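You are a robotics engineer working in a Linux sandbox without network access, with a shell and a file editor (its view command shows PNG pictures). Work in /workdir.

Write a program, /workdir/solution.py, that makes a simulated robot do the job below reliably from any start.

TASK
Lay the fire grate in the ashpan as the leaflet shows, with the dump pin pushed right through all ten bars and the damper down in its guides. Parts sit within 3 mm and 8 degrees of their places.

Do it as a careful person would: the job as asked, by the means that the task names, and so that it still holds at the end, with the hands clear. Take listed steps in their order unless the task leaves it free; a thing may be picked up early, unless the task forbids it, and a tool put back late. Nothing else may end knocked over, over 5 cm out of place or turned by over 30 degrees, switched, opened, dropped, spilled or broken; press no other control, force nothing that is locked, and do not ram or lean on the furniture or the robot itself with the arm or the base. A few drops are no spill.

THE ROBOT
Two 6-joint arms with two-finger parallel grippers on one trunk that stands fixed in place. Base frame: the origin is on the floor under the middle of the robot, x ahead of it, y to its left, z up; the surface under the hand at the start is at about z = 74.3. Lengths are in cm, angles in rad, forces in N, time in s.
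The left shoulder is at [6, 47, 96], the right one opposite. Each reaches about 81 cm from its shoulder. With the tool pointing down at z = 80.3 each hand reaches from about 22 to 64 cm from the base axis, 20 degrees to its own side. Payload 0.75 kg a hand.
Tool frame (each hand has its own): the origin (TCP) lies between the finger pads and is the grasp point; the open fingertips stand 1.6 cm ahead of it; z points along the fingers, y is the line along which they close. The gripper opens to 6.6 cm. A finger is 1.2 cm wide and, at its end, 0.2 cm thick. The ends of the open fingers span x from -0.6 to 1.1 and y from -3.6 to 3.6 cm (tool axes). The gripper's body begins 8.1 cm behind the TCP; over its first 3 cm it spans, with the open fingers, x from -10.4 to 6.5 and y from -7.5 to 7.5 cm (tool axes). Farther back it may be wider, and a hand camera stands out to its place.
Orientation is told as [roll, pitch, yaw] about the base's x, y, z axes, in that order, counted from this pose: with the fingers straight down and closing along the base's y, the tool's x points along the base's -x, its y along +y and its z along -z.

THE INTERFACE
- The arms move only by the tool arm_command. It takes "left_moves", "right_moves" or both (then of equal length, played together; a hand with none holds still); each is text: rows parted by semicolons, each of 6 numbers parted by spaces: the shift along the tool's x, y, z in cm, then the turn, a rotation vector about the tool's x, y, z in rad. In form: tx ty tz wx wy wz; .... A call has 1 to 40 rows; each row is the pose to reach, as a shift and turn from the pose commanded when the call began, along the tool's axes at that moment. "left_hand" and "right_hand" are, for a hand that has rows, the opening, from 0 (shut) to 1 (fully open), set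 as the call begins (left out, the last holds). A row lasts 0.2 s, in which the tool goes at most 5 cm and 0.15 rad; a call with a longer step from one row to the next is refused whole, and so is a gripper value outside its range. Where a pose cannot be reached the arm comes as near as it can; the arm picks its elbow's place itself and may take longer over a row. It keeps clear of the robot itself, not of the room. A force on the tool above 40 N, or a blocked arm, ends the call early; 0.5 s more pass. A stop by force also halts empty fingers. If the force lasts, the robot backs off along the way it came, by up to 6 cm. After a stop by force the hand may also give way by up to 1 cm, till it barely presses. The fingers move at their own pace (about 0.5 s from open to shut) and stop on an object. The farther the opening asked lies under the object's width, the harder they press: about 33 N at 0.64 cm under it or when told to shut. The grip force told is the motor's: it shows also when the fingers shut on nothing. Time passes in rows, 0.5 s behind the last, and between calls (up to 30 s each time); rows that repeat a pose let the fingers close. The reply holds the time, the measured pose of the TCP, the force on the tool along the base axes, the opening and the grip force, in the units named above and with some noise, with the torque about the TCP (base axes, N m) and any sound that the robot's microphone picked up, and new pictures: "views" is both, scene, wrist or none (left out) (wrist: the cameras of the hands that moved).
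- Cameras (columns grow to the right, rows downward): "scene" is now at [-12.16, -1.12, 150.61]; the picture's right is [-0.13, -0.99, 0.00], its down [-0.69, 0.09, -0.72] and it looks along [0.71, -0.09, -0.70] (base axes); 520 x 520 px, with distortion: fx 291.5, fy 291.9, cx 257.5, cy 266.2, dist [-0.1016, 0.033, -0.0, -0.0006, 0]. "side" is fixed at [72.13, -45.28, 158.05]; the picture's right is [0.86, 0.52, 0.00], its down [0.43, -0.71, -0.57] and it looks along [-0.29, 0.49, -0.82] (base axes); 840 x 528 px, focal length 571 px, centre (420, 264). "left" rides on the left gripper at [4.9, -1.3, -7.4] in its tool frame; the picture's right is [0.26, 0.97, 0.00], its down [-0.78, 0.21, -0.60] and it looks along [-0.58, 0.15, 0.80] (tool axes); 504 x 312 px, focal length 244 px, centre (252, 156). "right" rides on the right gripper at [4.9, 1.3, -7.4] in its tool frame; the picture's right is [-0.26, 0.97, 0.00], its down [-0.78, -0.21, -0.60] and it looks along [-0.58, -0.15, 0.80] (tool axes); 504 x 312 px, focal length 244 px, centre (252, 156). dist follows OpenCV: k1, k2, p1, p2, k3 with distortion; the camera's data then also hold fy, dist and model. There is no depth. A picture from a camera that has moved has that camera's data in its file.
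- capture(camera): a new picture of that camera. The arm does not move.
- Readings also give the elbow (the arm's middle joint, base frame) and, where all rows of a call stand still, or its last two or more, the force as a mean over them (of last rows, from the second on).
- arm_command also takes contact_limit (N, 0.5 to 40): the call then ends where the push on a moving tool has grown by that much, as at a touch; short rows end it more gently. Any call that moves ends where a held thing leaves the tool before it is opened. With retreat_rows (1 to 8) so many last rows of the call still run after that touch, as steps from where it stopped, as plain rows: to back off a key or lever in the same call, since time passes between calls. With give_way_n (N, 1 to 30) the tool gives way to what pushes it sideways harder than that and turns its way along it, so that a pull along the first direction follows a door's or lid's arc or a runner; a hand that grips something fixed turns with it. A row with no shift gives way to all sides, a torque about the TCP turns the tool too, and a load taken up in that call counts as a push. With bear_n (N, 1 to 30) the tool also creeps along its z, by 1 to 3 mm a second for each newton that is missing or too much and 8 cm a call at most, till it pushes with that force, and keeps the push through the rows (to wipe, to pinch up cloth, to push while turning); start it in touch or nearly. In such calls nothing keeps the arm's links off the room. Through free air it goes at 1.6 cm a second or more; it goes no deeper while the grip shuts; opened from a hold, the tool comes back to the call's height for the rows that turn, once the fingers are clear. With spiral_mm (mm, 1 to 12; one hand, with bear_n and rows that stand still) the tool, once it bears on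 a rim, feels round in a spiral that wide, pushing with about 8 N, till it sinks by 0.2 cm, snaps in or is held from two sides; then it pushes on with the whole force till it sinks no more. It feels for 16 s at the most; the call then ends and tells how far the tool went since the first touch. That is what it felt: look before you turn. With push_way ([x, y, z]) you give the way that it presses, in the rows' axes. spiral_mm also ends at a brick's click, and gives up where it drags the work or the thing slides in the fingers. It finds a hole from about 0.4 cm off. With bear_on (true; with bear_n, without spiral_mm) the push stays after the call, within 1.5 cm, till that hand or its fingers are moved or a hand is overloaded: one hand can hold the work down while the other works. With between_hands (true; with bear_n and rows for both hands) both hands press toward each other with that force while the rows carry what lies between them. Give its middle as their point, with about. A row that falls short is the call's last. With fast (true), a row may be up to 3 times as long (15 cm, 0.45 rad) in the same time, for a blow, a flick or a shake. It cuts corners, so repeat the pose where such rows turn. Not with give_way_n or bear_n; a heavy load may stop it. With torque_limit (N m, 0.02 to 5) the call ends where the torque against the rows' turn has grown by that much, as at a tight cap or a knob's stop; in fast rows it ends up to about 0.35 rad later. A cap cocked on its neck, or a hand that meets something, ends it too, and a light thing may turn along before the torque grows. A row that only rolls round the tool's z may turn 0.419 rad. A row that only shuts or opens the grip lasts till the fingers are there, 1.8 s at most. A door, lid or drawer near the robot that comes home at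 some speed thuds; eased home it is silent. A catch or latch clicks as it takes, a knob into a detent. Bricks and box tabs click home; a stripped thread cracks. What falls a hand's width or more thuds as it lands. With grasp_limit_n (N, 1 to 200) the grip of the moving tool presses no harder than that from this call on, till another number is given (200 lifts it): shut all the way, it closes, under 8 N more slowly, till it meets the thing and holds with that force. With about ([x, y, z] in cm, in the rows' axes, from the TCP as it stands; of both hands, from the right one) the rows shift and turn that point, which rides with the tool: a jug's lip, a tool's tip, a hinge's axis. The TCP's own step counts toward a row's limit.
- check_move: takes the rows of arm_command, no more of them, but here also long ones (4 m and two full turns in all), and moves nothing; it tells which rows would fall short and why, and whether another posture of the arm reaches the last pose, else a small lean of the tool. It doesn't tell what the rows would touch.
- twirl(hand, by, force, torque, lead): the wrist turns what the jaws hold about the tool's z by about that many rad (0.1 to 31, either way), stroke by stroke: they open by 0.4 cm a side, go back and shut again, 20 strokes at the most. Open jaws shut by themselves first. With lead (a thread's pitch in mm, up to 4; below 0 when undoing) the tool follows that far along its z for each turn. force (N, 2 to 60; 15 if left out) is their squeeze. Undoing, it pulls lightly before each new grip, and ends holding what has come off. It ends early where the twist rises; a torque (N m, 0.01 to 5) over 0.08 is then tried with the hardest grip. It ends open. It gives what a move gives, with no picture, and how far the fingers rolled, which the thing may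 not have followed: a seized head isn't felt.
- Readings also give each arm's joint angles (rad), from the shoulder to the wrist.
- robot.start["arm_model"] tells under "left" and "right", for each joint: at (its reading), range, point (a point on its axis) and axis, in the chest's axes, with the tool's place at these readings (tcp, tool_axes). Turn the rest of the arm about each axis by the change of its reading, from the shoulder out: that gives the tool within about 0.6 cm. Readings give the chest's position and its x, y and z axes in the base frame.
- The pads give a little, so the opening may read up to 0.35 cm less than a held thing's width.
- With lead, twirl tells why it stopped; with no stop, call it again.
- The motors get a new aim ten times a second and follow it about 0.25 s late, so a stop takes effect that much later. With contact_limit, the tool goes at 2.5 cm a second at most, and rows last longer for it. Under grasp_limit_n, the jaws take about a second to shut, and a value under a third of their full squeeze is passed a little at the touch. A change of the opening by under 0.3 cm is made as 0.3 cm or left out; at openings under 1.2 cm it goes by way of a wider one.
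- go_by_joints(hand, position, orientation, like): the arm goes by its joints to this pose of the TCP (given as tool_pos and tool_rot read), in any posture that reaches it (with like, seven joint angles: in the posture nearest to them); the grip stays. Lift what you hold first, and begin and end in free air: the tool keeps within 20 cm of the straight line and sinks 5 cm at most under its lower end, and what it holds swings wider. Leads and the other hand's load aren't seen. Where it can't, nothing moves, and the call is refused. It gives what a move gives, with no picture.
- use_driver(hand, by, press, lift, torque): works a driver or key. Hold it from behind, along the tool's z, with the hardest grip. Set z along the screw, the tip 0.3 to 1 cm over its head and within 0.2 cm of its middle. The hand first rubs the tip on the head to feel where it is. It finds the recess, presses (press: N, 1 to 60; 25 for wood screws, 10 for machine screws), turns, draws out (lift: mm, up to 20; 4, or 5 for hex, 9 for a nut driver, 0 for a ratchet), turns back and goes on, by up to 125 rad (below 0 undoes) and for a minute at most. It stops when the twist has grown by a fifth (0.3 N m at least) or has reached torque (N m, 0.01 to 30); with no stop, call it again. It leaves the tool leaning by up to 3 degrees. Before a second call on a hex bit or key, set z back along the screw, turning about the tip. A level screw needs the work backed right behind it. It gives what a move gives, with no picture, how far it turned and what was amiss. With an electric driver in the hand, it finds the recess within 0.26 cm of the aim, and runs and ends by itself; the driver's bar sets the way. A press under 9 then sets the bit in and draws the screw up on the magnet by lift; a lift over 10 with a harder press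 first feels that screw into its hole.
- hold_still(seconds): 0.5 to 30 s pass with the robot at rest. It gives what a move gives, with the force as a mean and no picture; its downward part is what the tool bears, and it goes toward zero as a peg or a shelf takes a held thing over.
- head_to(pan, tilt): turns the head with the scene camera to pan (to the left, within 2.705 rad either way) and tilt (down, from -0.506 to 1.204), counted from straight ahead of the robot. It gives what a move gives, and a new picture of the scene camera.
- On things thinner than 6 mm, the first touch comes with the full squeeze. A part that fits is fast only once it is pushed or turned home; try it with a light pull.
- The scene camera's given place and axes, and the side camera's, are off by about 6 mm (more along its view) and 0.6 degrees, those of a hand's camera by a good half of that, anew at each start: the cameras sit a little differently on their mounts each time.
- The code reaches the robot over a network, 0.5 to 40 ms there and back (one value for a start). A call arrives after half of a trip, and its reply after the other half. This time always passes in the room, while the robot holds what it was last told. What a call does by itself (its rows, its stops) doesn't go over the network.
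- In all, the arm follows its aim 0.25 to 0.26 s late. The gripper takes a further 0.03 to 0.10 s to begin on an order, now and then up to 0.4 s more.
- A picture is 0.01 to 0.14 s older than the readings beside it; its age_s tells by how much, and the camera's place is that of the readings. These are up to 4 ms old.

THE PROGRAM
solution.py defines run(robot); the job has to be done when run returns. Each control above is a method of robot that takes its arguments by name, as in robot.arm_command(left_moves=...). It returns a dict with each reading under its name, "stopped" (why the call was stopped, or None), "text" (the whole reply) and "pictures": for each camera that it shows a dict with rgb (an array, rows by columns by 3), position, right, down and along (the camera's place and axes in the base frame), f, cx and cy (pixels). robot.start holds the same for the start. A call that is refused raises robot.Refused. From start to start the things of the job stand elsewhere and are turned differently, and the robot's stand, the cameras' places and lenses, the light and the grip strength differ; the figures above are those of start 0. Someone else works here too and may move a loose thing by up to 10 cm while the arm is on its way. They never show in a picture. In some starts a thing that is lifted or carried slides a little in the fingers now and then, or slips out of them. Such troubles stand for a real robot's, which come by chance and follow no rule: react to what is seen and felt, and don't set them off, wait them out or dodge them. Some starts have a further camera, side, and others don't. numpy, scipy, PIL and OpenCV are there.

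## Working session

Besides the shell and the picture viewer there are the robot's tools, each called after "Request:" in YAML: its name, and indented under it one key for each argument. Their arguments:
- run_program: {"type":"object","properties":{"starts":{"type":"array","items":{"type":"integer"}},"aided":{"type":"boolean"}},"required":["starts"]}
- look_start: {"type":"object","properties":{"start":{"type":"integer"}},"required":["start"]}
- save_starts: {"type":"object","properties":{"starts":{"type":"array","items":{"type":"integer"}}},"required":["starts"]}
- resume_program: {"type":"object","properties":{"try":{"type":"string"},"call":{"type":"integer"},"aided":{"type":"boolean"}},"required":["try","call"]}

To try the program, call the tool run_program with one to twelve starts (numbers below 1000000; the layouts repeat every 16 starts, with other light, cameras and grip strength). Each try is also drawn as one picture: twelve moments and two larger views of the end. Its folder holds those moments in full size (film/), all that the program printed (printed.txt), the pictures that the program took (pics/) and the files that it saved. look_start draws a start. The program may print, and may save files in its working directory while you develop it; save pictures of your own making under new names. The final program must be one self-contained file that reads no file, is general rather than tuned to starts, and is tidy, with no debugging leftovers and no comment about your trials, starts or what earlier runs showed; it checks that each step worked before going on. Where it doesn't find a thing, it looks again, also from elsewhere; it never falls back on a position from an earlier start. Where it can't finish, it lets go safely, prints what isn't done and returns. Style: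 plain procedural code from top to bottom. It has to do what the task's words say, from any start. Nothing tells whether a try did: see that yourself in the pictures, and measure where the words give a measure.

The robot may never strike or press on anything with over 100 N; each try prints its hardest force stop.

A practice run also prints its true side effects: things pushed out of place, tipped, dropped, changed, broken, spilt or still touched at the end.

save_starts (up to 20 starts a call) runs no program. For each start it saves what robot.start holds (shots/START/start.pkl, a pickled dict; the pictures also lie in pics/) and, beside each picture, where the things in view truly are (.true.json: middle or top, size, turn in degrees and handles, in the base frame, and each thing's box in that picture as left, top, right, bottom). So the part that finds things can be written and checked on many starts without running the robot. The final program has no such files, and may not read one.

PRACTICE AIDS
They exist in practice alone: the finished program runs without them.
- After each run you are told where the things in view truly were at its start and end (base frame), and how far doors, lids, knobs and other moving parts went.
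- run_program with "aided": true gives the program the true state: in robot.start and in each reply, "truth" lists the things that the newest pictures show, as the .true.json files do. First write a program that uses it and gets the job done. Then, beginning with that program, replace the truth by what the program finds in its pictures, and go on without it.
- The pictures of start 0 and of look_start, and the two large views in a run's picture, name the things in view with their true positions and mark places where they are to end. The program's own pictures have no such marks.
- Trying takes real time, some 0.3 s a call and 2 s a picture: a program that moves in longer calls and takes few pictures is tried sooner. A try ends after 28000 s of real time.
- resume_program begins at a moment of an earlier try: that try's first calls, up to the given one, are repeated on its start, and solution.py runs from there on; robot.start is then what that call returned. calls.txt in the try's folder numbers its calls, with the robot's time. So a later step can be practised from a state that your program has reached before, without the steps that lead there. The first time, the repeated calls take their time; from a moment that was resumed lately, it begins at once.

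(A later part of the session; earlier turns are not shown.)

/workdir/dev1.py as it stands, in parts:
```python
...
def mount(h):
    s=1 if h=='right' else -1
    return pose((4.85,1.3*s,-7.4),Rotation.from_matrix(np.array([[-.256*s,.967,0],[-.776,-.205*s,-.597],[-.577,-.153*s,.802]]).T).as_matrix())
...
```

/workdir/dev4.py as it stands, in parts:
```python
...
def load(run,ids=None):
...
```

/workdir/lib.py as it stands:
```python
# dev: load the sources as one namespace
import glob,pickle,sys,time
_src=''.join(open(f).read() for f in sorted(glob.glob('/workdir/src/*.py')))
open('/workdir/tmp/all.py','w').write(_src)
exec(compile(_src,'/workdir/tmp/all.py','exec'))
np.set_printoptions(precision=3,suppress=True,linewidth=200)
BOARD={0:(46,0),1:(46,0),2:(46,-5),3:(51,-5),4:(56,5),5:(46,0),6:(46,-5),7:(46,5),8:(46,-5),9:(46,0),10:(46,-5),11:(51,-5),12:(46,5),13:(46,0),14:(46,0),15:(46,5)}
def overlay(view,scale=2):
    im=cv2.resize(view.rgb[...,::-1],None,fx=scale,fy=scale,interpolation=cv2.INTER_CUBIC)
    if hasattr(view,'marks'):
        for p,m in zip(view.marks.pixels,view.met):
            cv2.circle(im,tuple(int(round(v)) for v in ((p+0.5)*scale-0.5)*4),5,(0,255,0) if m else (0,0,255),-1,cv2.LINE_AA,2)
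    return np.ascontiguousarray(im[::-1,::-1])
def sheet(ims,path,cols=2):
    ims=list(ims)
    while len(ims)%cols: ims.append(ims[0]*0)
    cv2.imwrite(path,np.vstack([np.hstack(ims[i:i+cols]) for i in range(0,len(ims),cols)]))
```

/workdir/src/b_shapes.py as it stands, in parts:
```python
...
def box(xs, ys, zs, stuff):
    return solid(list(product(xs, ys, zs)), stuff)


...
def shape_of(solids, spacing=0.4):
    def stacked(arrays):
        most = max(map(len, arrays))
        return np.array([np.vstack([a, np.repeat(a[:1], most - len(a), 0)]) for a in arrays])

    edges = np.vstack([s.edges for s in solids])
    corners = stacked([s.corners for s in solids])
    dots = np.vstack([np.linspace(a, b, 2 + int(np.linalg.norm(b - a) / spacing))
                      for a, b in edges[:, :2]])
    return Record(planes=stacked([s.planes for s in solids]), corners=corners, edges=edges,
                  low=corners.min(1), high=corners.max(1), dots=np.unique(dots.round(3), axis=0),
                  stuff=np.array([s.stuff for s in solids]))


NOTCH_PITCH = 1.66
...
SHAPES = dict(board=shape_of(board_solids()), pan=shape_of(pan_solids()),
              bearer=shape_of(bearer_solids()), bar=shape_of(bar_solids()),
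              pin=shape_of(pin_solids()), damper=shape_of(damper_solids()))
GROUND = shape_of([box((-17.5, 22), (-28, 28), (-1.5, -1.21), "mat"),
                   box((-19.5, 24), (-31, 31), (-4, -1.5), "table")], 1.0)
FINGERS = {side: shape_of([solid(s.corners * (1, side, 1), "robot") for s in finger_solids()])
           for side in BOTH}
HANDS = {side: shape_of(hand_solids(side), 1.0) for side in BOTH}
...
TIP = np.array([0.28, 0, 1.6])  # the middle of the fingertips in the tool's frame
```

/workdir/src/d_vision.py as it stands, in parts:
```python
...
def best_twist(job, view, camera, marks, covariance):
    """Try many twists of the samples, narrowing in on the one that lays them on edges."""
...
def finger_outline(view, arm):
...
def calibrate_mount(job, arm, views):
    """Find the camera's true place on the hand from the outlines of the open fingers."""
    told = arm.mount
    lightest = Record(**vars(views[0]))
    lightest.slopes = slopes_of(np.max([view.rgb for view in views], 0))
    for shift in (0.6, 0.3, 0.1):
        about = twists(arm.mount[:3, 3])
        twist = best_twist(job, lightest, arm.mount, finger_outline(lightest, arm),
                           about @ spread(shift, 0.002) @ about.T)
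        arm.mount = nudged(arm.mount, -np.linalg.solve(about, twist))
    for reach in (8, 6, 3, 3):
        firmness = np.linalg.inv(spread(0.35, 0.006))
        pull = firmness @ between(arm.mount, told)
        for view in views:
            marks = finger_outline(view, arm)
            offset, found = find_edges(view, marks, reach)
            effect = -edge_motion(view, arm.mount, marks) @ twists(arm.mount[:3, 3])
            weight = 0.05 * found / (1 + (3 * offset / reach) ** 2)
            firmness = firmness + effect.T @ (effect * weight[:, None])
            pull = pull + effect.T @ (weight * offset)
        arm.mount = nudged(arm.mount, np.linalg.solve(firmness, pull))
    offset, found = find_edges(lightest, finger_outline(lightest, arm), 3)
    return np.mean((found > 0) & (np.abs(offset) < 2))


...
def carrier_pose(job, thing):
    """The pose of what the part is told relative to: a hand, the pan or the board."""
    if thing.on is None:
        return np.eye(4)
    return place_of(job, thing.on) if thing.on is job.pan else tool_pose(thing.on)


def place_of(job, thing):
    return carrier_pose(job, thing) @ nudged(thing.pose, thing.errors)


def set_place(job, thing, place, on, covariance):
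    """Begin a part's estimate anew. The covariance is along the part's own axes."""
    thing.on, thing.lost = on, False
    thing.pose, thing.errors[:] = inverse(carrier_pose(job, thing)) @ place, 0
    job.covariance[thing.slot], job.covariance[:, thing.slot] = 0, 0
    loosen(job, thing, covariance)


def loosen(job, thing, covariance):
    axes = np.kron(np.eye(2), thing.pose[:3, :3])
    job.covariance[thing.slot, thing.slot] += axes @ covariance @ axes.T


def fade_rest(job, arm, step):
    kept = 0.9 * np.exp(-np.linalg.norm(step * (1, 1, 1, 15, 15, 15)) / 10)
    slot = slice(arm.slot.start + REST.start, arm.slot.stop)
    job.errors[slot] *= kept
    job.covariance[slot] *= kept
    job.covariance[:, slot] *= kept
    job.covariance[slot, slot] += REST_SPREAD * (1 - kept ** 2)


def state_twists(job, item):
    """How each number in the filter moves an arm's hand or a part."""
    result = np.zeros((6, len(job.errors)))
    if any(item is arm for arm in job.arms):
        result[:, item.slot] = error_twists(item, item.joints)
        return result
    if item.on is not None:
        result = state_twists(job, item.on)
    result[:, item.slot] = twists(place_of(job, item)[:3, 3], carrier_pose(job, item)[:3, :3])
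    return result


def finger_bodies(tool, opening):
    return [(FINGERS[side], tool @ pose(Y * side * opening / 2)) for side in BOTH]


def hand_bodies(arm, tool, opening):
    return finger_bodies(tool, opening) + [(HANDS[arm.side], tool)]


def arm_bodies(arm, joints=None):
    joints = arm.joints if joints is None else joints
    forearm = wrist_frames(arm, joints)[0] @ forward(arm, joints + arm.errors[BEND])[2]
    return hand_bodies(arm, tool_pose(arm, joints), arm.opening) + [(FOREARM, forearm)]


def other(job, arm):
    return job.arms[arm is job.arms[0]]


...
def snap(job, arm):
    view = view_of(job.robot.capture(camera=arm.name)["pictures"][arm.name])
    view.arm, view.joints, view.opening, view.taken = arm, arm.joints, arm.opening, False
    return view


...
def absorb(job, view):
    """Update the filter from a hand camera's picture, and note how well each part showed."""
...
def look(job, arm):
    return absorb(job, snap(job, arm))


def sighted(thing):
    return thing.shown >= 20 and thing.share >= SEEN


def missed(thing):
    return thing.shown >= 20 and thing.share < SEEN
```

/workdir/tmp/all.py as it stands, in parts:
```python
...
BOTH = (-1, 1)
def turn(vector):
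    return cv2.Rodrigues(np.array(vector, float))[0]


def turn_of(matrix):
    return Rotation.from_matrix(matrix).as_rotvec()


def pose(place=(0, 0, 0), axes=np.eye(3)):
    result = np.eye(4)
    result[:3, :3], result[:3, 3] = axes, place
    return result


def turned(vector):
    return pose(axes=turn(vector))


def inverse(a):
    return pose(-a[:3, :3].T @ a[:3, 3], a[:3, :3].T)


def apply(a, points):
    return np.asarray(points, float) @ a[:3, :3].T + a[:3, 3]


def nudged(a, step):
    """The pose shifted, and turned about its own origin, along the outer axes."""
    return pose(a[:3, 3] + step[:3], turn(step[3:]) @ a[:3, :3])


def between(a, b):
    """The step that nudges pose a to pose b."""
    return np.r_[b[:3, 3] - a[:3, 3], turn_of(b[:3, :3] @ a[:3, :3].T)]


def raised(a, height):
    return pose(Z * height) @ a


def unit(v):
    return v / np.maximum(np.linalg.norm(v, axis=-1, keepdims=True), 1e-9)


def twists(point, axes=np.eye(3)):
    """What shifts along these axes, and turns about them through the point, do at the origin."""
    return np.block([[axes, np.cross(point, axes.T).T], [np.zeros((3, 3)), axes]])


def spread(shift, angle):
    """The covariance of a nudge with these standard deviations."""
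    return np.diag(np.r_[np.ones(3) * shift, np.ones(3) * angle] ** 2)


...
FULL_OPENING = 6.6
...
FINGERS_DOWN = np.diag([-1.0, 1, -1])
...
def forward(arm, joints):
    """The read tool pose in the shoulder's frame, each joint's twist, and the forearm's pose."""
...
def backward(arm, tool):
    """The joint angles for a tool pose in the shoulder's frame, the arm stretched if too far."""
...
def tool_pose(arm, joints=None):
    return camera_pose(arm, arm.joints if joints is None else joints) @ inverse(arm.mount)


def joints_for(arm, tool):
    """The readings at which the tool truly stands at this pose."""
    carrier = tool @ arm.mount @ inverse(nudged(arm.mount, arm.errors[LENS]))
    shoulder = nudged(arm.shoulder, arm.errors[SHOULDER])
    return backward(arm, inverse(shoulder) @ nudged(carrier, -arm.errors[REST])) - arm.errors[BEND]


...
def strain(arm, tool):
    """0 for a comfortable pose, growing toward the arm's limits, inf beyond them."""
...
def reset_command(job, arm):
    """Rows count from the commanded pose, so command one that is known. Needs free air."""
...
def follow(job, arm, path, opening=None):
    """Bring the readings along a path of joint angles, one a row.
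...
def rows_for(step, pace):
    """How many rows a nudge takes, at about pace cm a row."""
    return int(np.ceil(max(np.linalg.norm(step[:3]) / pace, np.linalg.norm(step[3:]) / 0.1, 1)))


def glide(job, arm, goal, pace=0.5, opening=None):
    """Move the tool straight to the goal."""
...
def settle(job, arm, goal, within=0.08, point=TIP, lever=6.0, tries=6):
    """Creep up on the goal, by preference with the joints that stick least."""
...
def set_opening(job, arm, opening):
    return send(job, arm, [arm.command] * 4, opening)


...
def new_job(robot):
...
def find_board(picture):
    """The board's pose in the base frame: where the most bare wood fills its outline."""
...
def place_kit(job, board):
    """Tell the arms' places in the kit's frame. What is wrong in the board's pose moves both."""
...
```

```bash
cd /workdir && python - <<'EOF'
s=open('src/d_vision.py').read()
s=s.replace('''    for shift in (0.6, 0.3, 0.1):
        about = twists(arm.mount[:3, 3])
        twist = best_twist(job, lightest, arm.mount, finger_outline(lightest, arm),
                           about @ spread(shift, 0.002) @ about.T)
        arm.mount = nudged(arm.mount, -np.linalg.solve(about, twist))
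''','''    for shift in (0.45, 0.25, 0.1):
        about = twists(arm.mount[:3, 3], arm.mount[:3, :3])
        twist = best_twist(job, lightest, arm.mount, finger_outline(lightest, arm),
                           about @ spread((shift, shift, 2 * shift), 0.002) @ about.T)
        arm.mount = nudged(arm.mount, -twists(-arm.mount[:3, 3]) @ twist)
''')
s=s.replace("firmness = np.linalg.inv(spread(0.35, 0.006))","firmness = np.linalg.inv(spread(0.5, 0.006))")
a=s.index('def set_place'); b=s.index('def fade_rest')
s=s[:a]+'''def set_place(job, thing, place, on, covariance):
    """Begin a part's estimate anew."""
    thing.on, thing.lost = on, False
    thing.pose, thing.errors[:] = inverse(carrier_pose(job, thing)) @ place, 0
    job.covariance[thing.slot], job.covariance[:, thing.slot] = 0, 0
    loosen(job, thing, covariance)


def loosen(job, thing, covariance):
    """Add doubt along the carrier's axes. A held part turns about the fingertips."""
    about = twists(TIP - thing.pose[:3, 3]) if thing.on in job.arms else np.eye(6)
    job.covariance[thing.slot, thing.slot] += about @ covariance @ about.T


'''+s[b:]
s=s.replace("    if any(item is arm for arm in job.arms):","    if item in job.arms:")
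open('src/d_vision.py','w').write(s)
s=open('src/b_shapes.py').read()
s=s.replace('''                  low=corners.min(1), high=corners.max(1), dots=np.unique(dots.round(3), axis=0),
                  stuff=np.array([s.stuff for s in solids]))''','''                  low=corners.min(1), high=corners.max(1), dots=np.unique(dots.round(3), axis=0),
                  middle=(dots.max(0) + dots.min(0)) / 2, half=(dots.max(0) - dots.min(0)) / 2,
                  stuff=np.array([s.stuff for s in solids]))''')
s=s.replace('''FINGERS = {side''','''# Room that is left to what stands round the board, and to the robot's own stand.
SURROUNDINGS = shape_of([box((-19, 24), (30.3, 60), (-2, 6), "unknown"),
                         box((-19, 24), (-60, -29.5), (-2, 2), "unknown"),
                         box((23, 40), (-60, 60), (-2, 30), "unknown")], 2.0)
STAND = shape_of([box((-20, 18), (-62, 62), (60, 83), "robot")], 2.0)
FINGERS = {side''')
open('src/b_shapes.py','w').write(s)
EOF
cat > src/f_clear.py <<'EOF'
# ---------------------------------------------------------------- keeping clear


def distance_to(shape, points, reach):
    """The points' least distance from the shape (below 0 inside it), or reach if that is less."""
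    margin = max(reach, 0)
    points = points[(np.abs(points - shape.middle) < shape.half + margin).all(1)]
    point, which = np.nonzero(((points[:, None] > shape.low - margin)
                               & (points[:, None] < shape.high + margin)).all(2))
    planes = shape.planes[which]
    beyond = np.einsum("ijk,ik->ij", planes[..., :3], points[point]) + planes[..., 3]
    return beyond.max(1).min(initial=reach)


def gap(these, those, reach):
    """The least distance between two lists of bodies, or reach if that is less."""
    def bounds(bodies):
        return (np.array([apply(place, shape.middle) for shape, place in bodies]),
                np.array([np.abs(place[:3, :3]) @ shape.half for shape, place in bodies]))

    (here, this_half), (there, that_half) = bounds(these), bounds(those)
    apart = (np.abs(here[:, None] - there) - this_half[:, None] - that_half).max(2)
    for i, j in np.argwhere(apart < reach):
        (this, this_place), (that, that_place) = these[i], those[j]
        relative = inverse(that_place) @ this_place
        reach = distance_to(that, apply(relative, this.dots), reach)
        reach = distance_to(this, apply(inverse(relative), that.dots), reach)
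    return reach


def obstacles(job, without=None):
    """Everything that stands still, but for one part."""
    return ([(shape, np.eye(4)) for shape in (SHAPES["board"], GROUND, SURROUNDINGS)]
            + [(STAND, inverse(job.board))]
            + [(t.shape, place_of(job, t)) for t in job.things
               if not t.lost and t is not without and t.on not in job.arms])


def in_hand(thing):
    return nudged(thing.pose, thing.errors)


def laden_bodies(job, arm, joints):
    return arm_bodies(arm, joints) + [(t.shape, tool_pose(arm, joints) @ in_hand(t))
                                      for t in job.things if t.on is arm and not t.lost]


def joint_path(arm, stops):
    """Rows of at most about 2.5 cm and 0.1 rad through these joint angles."""
    path = []
    for start, end in zip(stops, stops[1:]):
        poses = [forward(arm, joints)[0] for joints in np.linspace(start, end, 7)]
        count = max(rows_for(6 * between(a, b), 2.5) for a, b in zip(poses, poses[1:]))
        path += list(np.linspace(start, end, count + 1)[1:])
    return path


def lifted(joints, angle):
    """The arm swung up at its shoulder, the hand's lean kept as far as the wrist allows."""
    return joints + angle * np.array([0, -1, 0, 0, np.cos(joints[3]) * (joints[4] < 1.7), 0])


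def route(job, arm, end, margin=2.0):
    """A clear path to these joint angles, over the top if need be, or None."""
    start, partner = arm.joints, other(job, arm)
    around = obstacles(job) + laden_bodies(job, partner, partner.joints)
    rooms = [max(gap(laden_bodies(job, arm, joints), around, margin), 0.1) - 0.3
             for joints in (start, end)]

    def clear(joints):
        need = min(margin, *(room + 4 * np.linalg.norm(joints - stop)
                             for room, stop in zip(rooms, (start, end))))
        return gap(laden_bodies(job, arm, joints), around, need) >= need

    swings = sorted(product((0, 0.04, 0.09, 0.16, 0.28), repeat=2), key=sum)
    ways = [[lifted(start, up), lifted(end, down)] for up, down in swings]
    ways += [[lifted(start, up), (start + end + bulge * parked(arm)) / (2 + bulge), lifted(end, up)]
             for bulge in (1, 3, 20) for up in (0, 0.09, 0.2)]
    for stops in ways:
        path = joint_path(arm, [start, *stops, end])
        if all(map(clear, path[2::3])) and all(map(clear, path)):
            return path
    return None


def parked(arm):
    return backward(arm, pose((21, 7 * arm.side, 6), FINGERS_DOWN))


def go_to(job, arm, end, opening=None):
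    """Travel to these joint angles. False if there is no way or the arm was stopped."""
    if opening is not None and opening < arm.opening:
        arm.opening = min(arm.opening, FULL_OPENING)
    elif opening is not None:
        arm.opening = opening
    path = route(job, arm, end)
    arrived = path is not None and follow(job, arm, path, opening)
    for thing in job.things:
        if thing.on is arm:
            loosen(job, thing, spread((0.2, 0.01, 0.2), (0.015, 0.05, 0.01)))
    return arrived


def travel(job, arm, goal, opening=None):
    return go_to(job, arm, joints_for(arm, goal), opening)


def park(job, arm):
    return np.abs(arm.joints - parked(arm)).max() < 0.1 or go_to(job, arm, parked(arm))


def vantage(job, arm, target, wish, distance, around, room=2.5):
    """A clear pose from which the hand's camera sees the target, looking about along wish."""
    sight = unit(TIP + 0.5 * X - arm.mount[:3, 3])
    choices = []
    for yaw, pitch, roll in product(np.arange(-12, 12) * np.pi / 12, np.arange(-2, 5) * 0.25,
                                    (-0.5, -0.25, 0, 0.25, 0.5)):
        axes = turn(Z * yaw) @ turn(-Y * pitch) @ turn(X * roll) @ FINGERS_DOWN
        astray = np.linalg.norm(axes @ sight - unit(np.array(wish, float)))
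        if astray < 0.9:
            tool = pose(target - axes @ (sight * distance + arm.mount[:3, 3]), axes)
            cost = 3 * astray + 0.5 * abs(roll) + 0.2 * abs(yaw) + strain(arm, tool)
            choices.append((cost, len(choices), tool))
    for cost, _, tool in sorted(choices):
        if cost < np.inf and gap(hand_bodies(arm, tool, FULL_OPENING), around, room) >= room:
            return tool
    return None


def look_at(job, arm, target, wish, distance, around=(), room=2.5):
    """Bring the open hand's camera to see the target. Gives the picture, or None."""
    partner = other(job, arm)
    around = [*around, *obstacles(job), *laden_bodies(job, partner, partner.joints)]
    tool = vantage(job, arm, np.array(target, float), wish, distance, around, room)
    if tool is None or not travel(job, arm, tool, FULL_OPENING):
        return None
    return snap(job, arm)
EOF
cat > src/g_grips.py <<'EOF'
# ---------------------------------------------------------------- grips and plans


def grips_across(closing, heading, points, leans, width, spare, cost):
    """Grips that close along one axis of a part, the fingertips at one of the points.

    The fingers come along heading, turned about the closing axis by one of the leans (degrees).
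    Each point is its place and what that adds to the cost; spare is the opening beyond the width.
    """
    grips = []
    for (point, extra), lean, way in product(points, np.radians(leans), BOTH):
        along = turn(closing * lean) @ heading
        axes = np.c_[np.cross(closing * way, along), closing * way, along]
        grips.append(Record(tool=pose(point, axes) @ pose(-TIP), width=width, opening=width + spare,
                            cost=cost + extra + 0.6 * lean ** 2))
    return grips


def spots(axis, offsets, rest):
    return [(axis * offset + rest, 0.12 * offset ** 2) for offset in offsets]


LEANS = (-52, -45, -38, -30, -20, -10, 0, 10, 20, 30, 38, 45, 52)


def bar_grips():
    grips = grips_across(Y, -Z, spots(X, (-3, -2, -1, 0, 1, 2, 3), 0.25 * Z), LEANS, 0.8, 1.5, 0)
    grips += grips_across(Y, Z, spots(X, (-3, 0, 3), -0.1 * Z), LEANS[::2], 0.75, 1.5, 2)
    for side in BOTH:
        grips += grips_across(Z, side * Y, spots(X, (-4, -2.5, 0, 2.5, 4), 0.15 * side * Y),
                              LEANS[::2], 2.4, 0.8, 2)
    return grips


def bearer_grips():
    teeth = np.array([-2, -1, 0, 1, 2]) * NOTCH_PITCH
    grips = grips_across(Y, -Z, spots(Y, teeth, 0.9 * Z), LEANS, 2 * NOTCH_PITCH + 0.7, 0.65, 0)
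    grips += grips_across(X, -Z, spots(Y, teeth, -0.1 * Z), LEANS, 0.6, 1.6, 1)
    grips += grips_across(X, Z, spots(Y, teeth[::2], -0.6 * Z), LEANS[::2], 0.6, 1.6, 2)
    for side in BOTH:
        grips += grips_across(Z, side * X, spots(Y, teeth[::2], 0.15 * side * X), LEANS[::2],
                              3.8, 1.0, 2)
    return grips


def pin_grips():
    grips = []
    for roll in np.arange(24) * np.pi / 12:
        closing, heading = turn(Y * roll) @ X, turn(Y * roll) @ -Z
        grips += grips_across(closing, heading, [(0.45 * heading - 10 * Y, 0)],
                              (10, 20, 30, 40), 1.6, 1.4, 0)
        grips += grips_across(closing, heading, [(0.25 * heading - 3.5 * Y, 0)],
                              (-40, -20, 0, 20), 0.48, 1.5, 2)
    return grips


def damper_grips():
    grips = grips_across(X, -Z, spots(Y, (-3, -1.8, 1.8, 3), 1.3 * Z), LEANS, 0.3, 1.7, 0.5)
    grips += grips_across(X, Z, spots(Y, (-2, 2), -1.0 * Z), LEANS[::2], 0.3, 1.7, 2)
    for roll in np.arange(24) * np.pi / 12:
        closing, heading = turn(X * roll) @ Y, turn(X * roll) @ -Z
        grips += grips_across(closing, heading, [(0.6 * Z - 1.35 * X + 0.4 * heading, 0)],
                              (0, -15, -30, -45), 1.52, 1.4, 0)
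    for side in BOTH:
        grips += grips_across(Z, side * X, spots(Y, (-4, -2, 0, 2, 4), 0.5 * side * X), LEANS[::2],
                              4.4, 1.2, 2)
    return grips


GRIPS = dict(bar=bar_grips(), bearer=bearer_grips(), pin=pin_grips(), damper=damper_grips())

# The seats in the pan's frame, and where each kind of part hovers before it goes in.
SEATS = dict(bearer=[pose((x, 0, 3.95)) for x in (4, -4)],
             bar=[pose((0, side * (k + 0.5) * NOTCH_PITCH, 5.65)) for side in BOTH for k in range(5)],
             pin=[pose((0, 0.2, 5.78))], damper=[pose((-6.97, 0, 2.7))])
HOVER = dict(bearer=5.0 * Z, bar=3.0 * Z, pin=-21.5 * Y, damper=4.6 * Z - 0.8 * X)
STANDOFF = 3.0  # how far back from a grip the fingers wait and look
RELEASE_SPARE = 0.55


def backed(tool, distance):
    return tool @ pose(-Z * distance)


def releases(kind):
    """The poses, in a seat's frame, in which a part may be let go, each with its cost."""
    if kind == "pin":
        return [(turned(Y * roll), 0) for roll in np.arange(24) * np.pi / 12]
    if kind == "damper":
        return [(pose(Z * 0.1), 0), (pose(Z * 2.4), 0.5)]
    heights = (0.15,) if kind == "bearer" else (0.25, 0.55)
    rolls = (0,) if kind == "bearer" else (0, -0.13, 0.13)
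    return [(pose(Z * height, turn(X * roll) @ turn(Z * yaw)), height + 15 * abs(roll))
            for height, roll, yaw in product(heights, rolls, (0, np.pi))]


def crowding(arm, tools, opening, around):
    """A cost for the lack of room round the hand at these poses: inf where it would touch."""
    fingers = gap([body for tool in tools for body in finger_bodies(tool, opening)], around, 0.35)
    if fingers < 0.04:
        return np.inf
    hand = gap([(HANDS[arm.side], tool) for tool in tools], around, 1.5)
    return np.inf if hand < 0.4 else 5 * (0.35 - fingers) + 1.5 * (1.5 - hand)


def reach_cost(arm, tools):
    """The strain at the worst of the poses; inf if the wrist would have to flip between them."""
    joints = np.array([joints_for(arm, tool) for tool in tools])
    if np.abs(np.diff(joints, axis=0)).max() > 1.5:
        return np.inf
    return max(strain(arm, tool) for tool in tools)


def pick_options(job, arm, thing):
    """The cost of reaching the part where it lies, for each grip."""
    costs = []
    for grip in GRIPS[thing.kind]:
        tool = place_of(job, thing) @ grip.tool
        costs.append(np.inf if tool[2, 2] > -0.45 else
                     reach_cost(arm, [tool, backed(tool, STANDOFF), raised(tool, 4)]))
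    return np.array(costs)


def pick_crowding(job, arm, thing, grip):
    tool = place_of(job, thing) @ grip.tool
    return crowding(arm, [backed(tool, back) for back in (0, 1, STANDOFF)], grip.opening,
                    obstacles(job, thing))


def way_in(job, kind, seat, release, grip_tool):
    """The tool's poses from the hover to where it lets go."""
    frame = place_of(job, job.pan) @ seat
    hover = pose(HOVER[kind], release[:3, :3])
    return [frame @ nudged(hover, between(hover, release) * share) @ grip_tool for share in (0, 0.5, 1)]


def put_options(job, arm, kind, seat, grip_tool):
    """The releases that the arm can reach with this grip, each with its cost."""
    options = []
    for release, cost in releases(kind):
        if (release @ grip_tool)[2, 2] < -0.5:
            tools = way_in(job, kind, seat, release, grip_tool)
            cost += reach_cost(arm, tools + [backed(tools[-1], STANDOFF)])
            if cost < np.inf:
                options.append((cost + 0.3 * (1 + tools[-1][2, 2]), release))
    return options


def put_crowding(job, arm, thing, seat, release, grip):
    tools = way_in(job, thing.kind, seat, release, grip.tool)
    return crowding(arm, tools + [backed(tools[-1], 1)], grip.width + RELEASE_SPARE,
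                    obstacles(job, thing))


def cheapest(choices, extra_cost):
    """The choice whose cost and extra cost are least together. The extra is slow to reckon."""
    best = None
    for choice in sorted(choices, key=lambda c: c.cost):
        if choice.cost >= (best.cost if best else np.inf):
            break
        choice.cost += extra_cost(choice)
        if choice.cost < (best.cost if best else np.inf):
            best = choice
    return best


def plan_direct(job, thing, seat):
    """The best way for one hand to take the part to its seat, or None."""
    choices = []
    for arm in job.arms:
        for grip, reach in zip(GRIPS[thing.kind], pick_options(job, arm, thing)):
            if reach < np.inf:
                choices += [Record(arm=arm, grip=grip, release=release, cost=grip.cost + reach + cost)
                            for cost, release in put_options(job, arm, thing.kind, seat, grip.tool)]
    known = {}

    def extra_cost(c):
        key = c.arm.name, id(c.grip)
        if key not in known:
            known[key] = pick_crowding(job, c.arm, thing, c.grip)
        if known[key] == np.inf:
            return np.inf
        return known[key] + put_crowding(job, c.arm, thing, seat, c.release, c.grip)

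    return cheapest(choices, extra_cost)
EOF
cat > t3.py <<'EOF'
from lib import *
def fake(s):
    r=pickle.load(open(f'shots/{s}/start.pkl','rb')); job=new_job(Record(start=r)); place_kit(job,pose((*BOARD[s%16],75.5))); return job
def desc(job,thing,p):
    if p is None: return 'NONE'
    t=place_of(job,thing)@p.grip.tool
    return f"{p.arm.name} cost {p.cost:.2f} w {p.grip.width:.2f} tip {apply(p.grip.tool,TIP)} z {t[:3,2]} x {t[:3,0]} rel {p.release[2,3]:.2f} {turn_of(p.release[:3,:3])}"
if __name__=='__main__':
  for s in map(int,sys.argv[1:]):
    job=fake(s); print('start',s,BOARD[s%16])
    for kind in ('bearer','bar','pin','damper'):
        T=[t for t in job.things if t.kind==kind]
        if kind=='bearer' and BOARD[s%16][1]>0: T=T[::-1]
        for t,seat in zip(T,SEATS[kind]):
            t0=time.time(); p=plan_direct(job,t,seat); print(t.name,seat[:2,3],desc(job,t,p),round(time.time()-t0,1))
            set_place(job,t,seat,job.pan,spread(.05,.005))
EOF
python t3.py 13 4
```

```text
start 13 (46, 0)
bearer 1 [4. 0.] right cost 0.65 w 4.02 tip [0.  0.  0.9] z [ 0.5    0.    -0.866] x [0.866 0.    0.5  ] rel 0.15 [0. 0. 0.] 0.4
bearer 2 [-4.  0.] left cost 0.30 w 4.02 tip [0.  0.  0.9] z [ 0.342  0.    -0.94 ] x [0.94  0.    0.342] rel 0.15 [0. 0. 0.] 0.4
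bar 3 [ 0.   -0.83] right cost 1.75 w 0.80 tip [-1.    0.    0.25] z [ 0.342  0.    -0.94 ] x [-0.94   0.    -0.342] rel 0.25 [0. 0. 0.] 1.8
bar 4 [ 0.   -2.49] right cost 1.76 w 0.80 tip [1.   0.   0.25] z [-0.174  0.    -0.985] x [-0.985  0.     0.174] rel 0.55 [0.    0.    3.142] 2.0
bar 5 [ 0.   -4.15] right cost 1.72 w 0.80 tip [0.   0.   0.25] z [ 0.174  0.    -0.985] x [-0.985  0.    -0.174] rel 0.55 [0. 0. 0.] 2.2
bar 6 [ 0.   -5.81] right cost 1.59 w 0.80 tip [-1.    0.    0.25] z [ 0.  0. -1.] x [1. 0. 0.] rel 0.55 [0. 0. 0.] 2.3
bar 7 [ 0.   -7.47] right cost 2.10 w 0.80 tip [-2.    0.    0.25] z [ 0.  0. -1.] x [1. 0. 0.] rel 0.55 [0. 0. 0.] 2.8
bar 8 [0.   0.83] left cost 3.49 w 0.80 tip [-1.    0.    0.25] z [ 0.342  0.    -0.94 ] x [-0.94   0.    -0.342] rel 0.55 [0. 0. 0.] 2.5
bar 9 [0.   2.49] left cost 1.76 w 0.80 tip [-1.    0.    0.25] z [ 0.174  0.    -0.985] x [0.985 0.    0.174] rel 0.55 [0. 0. 0.] 2.0
bar 10 [0.   4.15] left cost 1.72 w 0.80 tip [0.   0.   0.25] z [-0.174  0.    -0.985] x [ 0.985  0.    -0.174] rel 0.55 [0.    0.    3.142] 2.3
bar 11 [0.   5.81] left cost 1.59 w 0.80 tip [-1.    0.    0.25] z [ 0.  0. -1.] x [1. 0. 0.] rel 0.55 [0. 0. 0.] 2.3
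bar 12 [0.   7.47] left cost 2.10 w 0.80 tip [2.   0.   0.25] z [ 0.  0. -1.] x [-1.  0.  0.] rel 0.55 [0.    0.    3.142] 2.6
pin 13 [0.  0.2] right cost 0.19 w 1.60 tip [  0.   -10.    -0.45] z [ 0.     0.342 -0.94 ] x [0.    0.94  0.342] rel 0.00 [0. 0. 0.] 0.9
damper 14 [-6.97  0.  ] right cost 0.05 w 1.52 tip [-1.35  0.    0.2 ] z [ 0.292  0.    -0.956] x [0.956 0.    0.292] rel 0.10 [0. 0. 0.] 0.5
start 4 (56, 5)
bearer 2 [4. 0.] left cost 1.31 w 4.02 tip [0.   1.66 0.9 ] z [ 0.616  0.    -0.788] x [0.788 0.    0.616] rel 0.15 [0. 0. 0.] 0.3
bearer 1 [-4.  0.] NONE 0.2
bar 3 [ 0.   -0.83] right cost 8.01 w 0.80 tip [-3.    0.    0.25] z [ 0.707  0.    -0.707] x [-0.707  0.    -0.707] rel 0.55 [0.13 0.   0.  ] 0.8
bar 4 [ 0.   -2.49] right cost 7.18 w 0.80 tip [-3.    0.    0.25] z [ 0.616  0.    -0.788] x [-0.788  0.    -0.616] rel 0.55 [0.13 0.   0.  ] 1.0
bar 5 [ 0.   -4.15] right cost 5.62 w 0.80 tip [-3.    0.    0.25] z [ 0.5    0.    -0.866] x [-0.866  0.    -0.5  ] rel 0.55 [0.13 0.   0.  ] 1.2
bar 6 [ 0.   -5.81] right cost 4.72 w 0.80 tip [-1.    0.    0.25] z [ 0.5    0.    -0.866] x [-0.866  0.    -0.5  ] rel 0.55 [0.13 0.   0.  ] 1.4
bar 7 [ 0.   -7.47] right cost 3.50 w 0.80 tip [-2.    0.    0.25] z [ 0.5    0.    -0.866] x [-0.866  0.    -0.5  ] rel 0.55 [0. 0. 0.] 1.8
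bar 8 [0.   0.83] left cost 4.23 w 0.80 tip [-2.    0.    0.25] z [ 0.5    0.    -0.866] x [-0.866  0.    -0.5  ] rel 0.55 [0. 0. 0.] 1.9
bar 9 [0.   2.49] left cost 2.42 w 0.80 tip [-1.    0.    0.25] z [ 0.342  0.    -0.94 ] x [0.94  0.    0.342] rel 0.55 [0. 0. 0.] 1.6
bar 10 [0.   4.15] left cost 2.09 w 0.80 tip [0.   0.   0.25] z [ 0.342  0.    -0.94 ] x [0.94  0.    0.342] rel 0.55 [0. 0. 0.] 1.6
bar 11 [0.   5.81] left cost 2.07 w 0.80 tip [0.   0.   0.25] z [ 0.342  0.    -0.94 ] x [0.94  0.    0.342] rel 0.55 [0. 0. 0.] 1.7
bar 12 [0.   7.47] left cost 2.17 w 0.80 tip [-2.    0.    0.25] z [ 0.174  0.    -0.985] x [-0.985  0.    -0.174] rel 0.55 [0. 0. 0.] 1.8
pin 13 [0.  0.2] right cost 0.38 w 1.60 tip [  0.116 -10.     -0.435] z [ 0.224  0.5   -0.837] x [-0.129  0.866  0.483] rel 0.00 [0. 0. 0.] 0.6
damper 14 [-6.97  0.  ] left cost 0.39 w 1.52 tip [-1.35  -0.2    0.254] z [ 0.288 -0.483 -0.827] x [-0.957 -0.129 -0.258] rel 0.10 [0. 0. 0.] 0.4
```

```bash
cd /workdir && cat > src/h_skills.py <<'EOF'
# ---------------------------------------------------------------- handling

UNKNOWN_ROOM = [(shape_of([box((-20, 20), (-32, 32), (-2, 6.5), "unknown")], 2.0), np.eye(4))]
ON_THE_BOARD = spread((0.3, 0.3, 0.05), (0.01, 0.01, 0.03))


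def survey(job, arm):
    """Look at the hand's half of the board from several sides, and learn the arm's errors."""
    side = arm.side
    views = [look_at(job, arm, target, wish, distance, UNKNOWN_ROOM, 3.0) for target, wish, distance in (
        ((-5, -14 * side, 1), (0.6, 0, -0.8), 30), ((-11, -10 * side, 1), (-0.1, 0.6 * side, -0.8), 24),
        ((0, -4 * side, 3), (0.2, 0.7 * side, -0.7), 24), ((7, -16 * side, 1), (0.7, 0, -0.7), 25),
        ((-3, -20 * side, 1), (0.4, 0.4 * side, -0.8), 23))]
    views = [view for view in views if view]
    if len(views) < 2 or not any(calibrate_mount(job, arm, views) > 0.85 for _ in range(3)):
        return []
    now, doubt = arm.joints, job.covariance.copy()
    for _ in range(2):
        job.covariance = doubt.copy()
        for view in views:
            arm.joints = view.joints
            fade_rest(job, arm, np.ones(6))
            absorb(job, view)
    arm.joints = now
    return [view for view in views if view.taken]


def spot(job, arm, thing, doubt):
    """Look for a part near where it should be, once more with this much more doubt if need be."""
    view = look(job, arm)
    if missed(thing):
        loosen(job, thing, doubt)
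        absorb(job, view)
    return sighted(thing)


def grasp(job, arm, thing, grip):
    """Close the hand on the part. False, with the hand backed off, if it isn't there."""
    def goal(back):
        return backed(place_of(job, thing) @ grip.tool, back)

    if not travel(job, arm, goal(STANDOFF), grip.opening):
        return False
    for back in (1.4, 0):
        if not spot(job, arm, thing, ON_THE_BOARD):
            glide(job, arm, backed(tool_pose(arm), 2))
            return False
        glide(job, arm, goal(back))
        settle(job, arm, goal(back), 0.12, lever=3)
    look(job, arm)
    settle(job, arm, goal(0), 0.12, lever=3)
    ideal = inverse(grip.tool) @ pose(apply(grip.tool, TIP))
    found = inverse(tool_pose(arm)) @ place_of(job, thing) @ pose(apply(grip.tool, TIP))
    set_opening(job, arm, 0)
    if not grip.width - 0.45 < arm.opening < grip.width + 0.3:
        set_opening(job, arm, grip.opening)
        glide(job, arm, backed(tool_pose(arm), STANDOFF))
        return False
    held = nudged(ideal, between(ideal, found) * (1, 0, 1, 0, 1, 0)) @ pose(-apply(grip.tool, TIP))
    set_place(job, thing, tool_pose(arm) @ held, arm, spread((0.12, 0.04, 0.12), (0.04, 0.04, 0.02)))
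    return True


def lift(job, arm, thing):
    glide(job, arm, raised(tool_pose(arm), 4), 0.6)
    return holding(job, arm, thing)


def holding(job, arm, thing):
    return spot(job, arm, thing, spread((0.6, 0.03, 0.6), (0.08, 0.25, 0.03)))


def steer(job, arm, thing, goal, within, pace=0.5):
    """Bring the held part to the goal."""
    held = in_hand(thing)
    return (glide(job, arm, goal @ inverse(held), pace)
            and settle(job, arm, goal @ inverse(held), within, held[:3, 3], 7))


def let_go(job, arm, thing, seat):
    """Open the hand a little and back it off. The part is then expected in its seat."""
    set_opening(job, arm, max(arm.opening + 0.2 + RELEASE_SPARE, 1.3))
    set_place(job, thing, place_of(job, job.pan) @ seat, job.pan, spread(0.12, 0.02))
    glide(job, arm, backed(tool_pose(arm), STANDOFF), 0.6)


def lower_in(job, arm, thing, seat, release, heights):
    """Set a held bar or bearer down into its seat, aiming anew at each of the heights."""
    def goal(height):
        return place_of(job, job.pan) @ seat @ pose(Z * height, release[:3, :3])

    if not travel(job, arm, goal(heights[0]) @ inverse(in_hand(thing))):
        return False
    for height in heights[1:]:
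        if not holding(job, arm, thing):
            return False
        steer(job, arm, thing, goal(height), 0.1)
    holding(job, arm, thing)
    steer(job, arm, thing, goal(release[2, 3]), 0.15)
    holding(job, arm, thing)
    let_go(job, arm, thing, seat @ pose(axes=turn(Z * turn_of(release[:3, :3])[2])))
    return spot(job, arm, thing, spread(0.5, 0.1))
EOF
cat > src/z_run.py <<'EOF'
def run(robot):
    job = new_job(robot)
    place_kit(job, find_board(robot.head_to(pan=0, tilt=0.9)["pictures"]["scene"]))
    for arm in job.arms:
        reset_command(job, arm)
    for arm in job.arms:
        follow(job, arm, joint_path(arm, [arm.joints, parked(arm)]), FULL_OPENING)
    for arm in job.arms:
        print(arm.name, len(survey(job, arm)))
        park(job, arm)
    for kind, heights, count in (("bearer", (5, 3.3), 2), ("bar", (3, 1.6), 3)):
        for thing, seat in list(zip([t for t in job.things if t.kind == kind], SEATS[kind]))[:count]:
            plan = plan_direct(job, thing, seat)
            arm = plan.arm
            park(job, other(job, arm))
            ok = (grasp(job, arm, thing, plan.grip) and lift(job, arm, thing)
                  and lower_in(job, arm, thing, seat, plan.release, heights))
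            print(thing.name, ok)
            if not ok:
                return
EOF
cat > devtail.py <<'EOF'


# ---- development wrapper
import pickle, time, traceback
np.set_printoptions(precision=3, suppress=True, linewidth=220)
LOG = []
def _wrap(robot):
    def method(name):
        def call(**kw):
            try:
                r = getattr(robot, name)(**kw)
            except robot.Refused as e:
                LOG.append(dict(name=name, kw=kw, refused=str(e))); raise
            small = dict(r); small['pictures'] = {c: dict(p, rgb=cv2.imencode('.png', p['rgb'])[1]) for c, p in r.get('pictures', {}).items()}
            LOG.append(dict(name=name, kw=kw, r=small))
            return r
        return call
    return Record(start=robot.start, Refused=robot.Refused, **{n: method(n) for n in ('arm_command', 'capture', 'head_to', 'go_by_joints', 'hold_still', 'check_move')})
_run = run
def run(robot):
    try:
        _run(_wrap(robot))
    except Exception:
        print(traceback.format_exc())
    pickle.dump(dict(start=robot.start, log=LOG), open('log.pkl', 'wb'))
EOF
cat > build.sh <<'EOF'
#!/bin/sh
cd /workdir; cat src/*.py > solution.py
[ "$1" = final ] || cat devtail.py >> solution.py
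python -c "import ast;ast.parse(open('solution.py').read())"
EOF
chmod +x build.sh; ./build.sh
```

```text
(no output)
```

Request:
run_program:
  starts: [13]
  aided: true

```text
start 13: the program ran to its end; ended at 169 s after 96 calls; force stops 0; side effects: grate bar5 is still touched; picture: runs/008_start13/film.png
truly, at the start (base frame, cm): notched bearer middle [58.5, 13.5, 77.4], turned -90.0 degrees; notched bearer middle [58.5, -13.5, 77.4], turned -90.0 degrees; fire bar middle [46.0, 12.8, 76.7], turned -90.0 degrees; fire bar middle [46.0, 15.7, 76.7], turned -90.0 degrees; fire bar middle [46.0, 18.6, 76.7], turned -90.0 degrees; fire bar middle [46.0, 21.5, 76.7], turned -90.0 degrees; fire bar middle [46.0, 24.4, 76.7], turned -90.0 degrees; fire bar middle [46.0, -12.8, 76.7], turned -90.0 degrees; fire bar middle [46.0, -15.7, 76.7], turned -90.0 degrees; fire bar middle [46.0, -18.6, 76.7], turned -90.0 degrees; fire bar middle [46.0, -21.5, 76.7], turned -90.0 degrees; fire bar middle [46.0, -24.4, 76.7], turned -90.0 degrees; damper middle [33.4, -15.0, 77.7], turned -90.0 degrees; dump pin middle [33.4, 13.5, 77.2], turned 0.0 degrees; ashpan middle [45.6, 0.0, 79.0], turned -90.0 degrees; grate kit board middle [46.0, 0.0, 75.9], turned -90.0 degrees
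truly, at the end (base frame, cm): notched bearer middle [42.0, 0.0, 79.6], turned -90.0 degrees; notched bearer middle [50.0, 0.0, 79.6], turned -90.0 degrees; fire bar middle [46.0, 12.8, 76.7], turned -90.0 degrees; fire bar middle [46.0, 15.7, 76.7], turned -90.0 degrees; fire bar middle [46.0, 18.6, 76.7], turned -90.0 degrees; fire bar middle [46.0, 21.5, 76.7], turned -90.0 degrees; fire bar middle [46.0, 24.4, 76.7], turned -90.0 degrees; fire bar middle [45.9, -12.8, 80.2], turned -90.0 degrees; fire bar middle [46.0, -15.7, 76.7], turned -90.0 degrees; fire bar middle [46.0, -18.6, 76.7], turned -90.0 degrees; fire bar middle [46.0, -21.5, 76.7], turned -90.0 degrees; fire bar middle [46.0, -24.4, 76.7], turned -90.0 degrees; damper middle [33.4, -15.0, 77.6], turned -90.0 degrees; dump pin middle [33.4, 13.5, 77.2], turned 0.0 degrees; ashpan middle [45.6, 0.0, 79.0], turned -90.0 degrees; grate kit board middle [46.0, 0.0, 75.9], turned -90.0 degrees
right 5
left 5
bearer 1 True
bearer 2 True
bar 3 False
```

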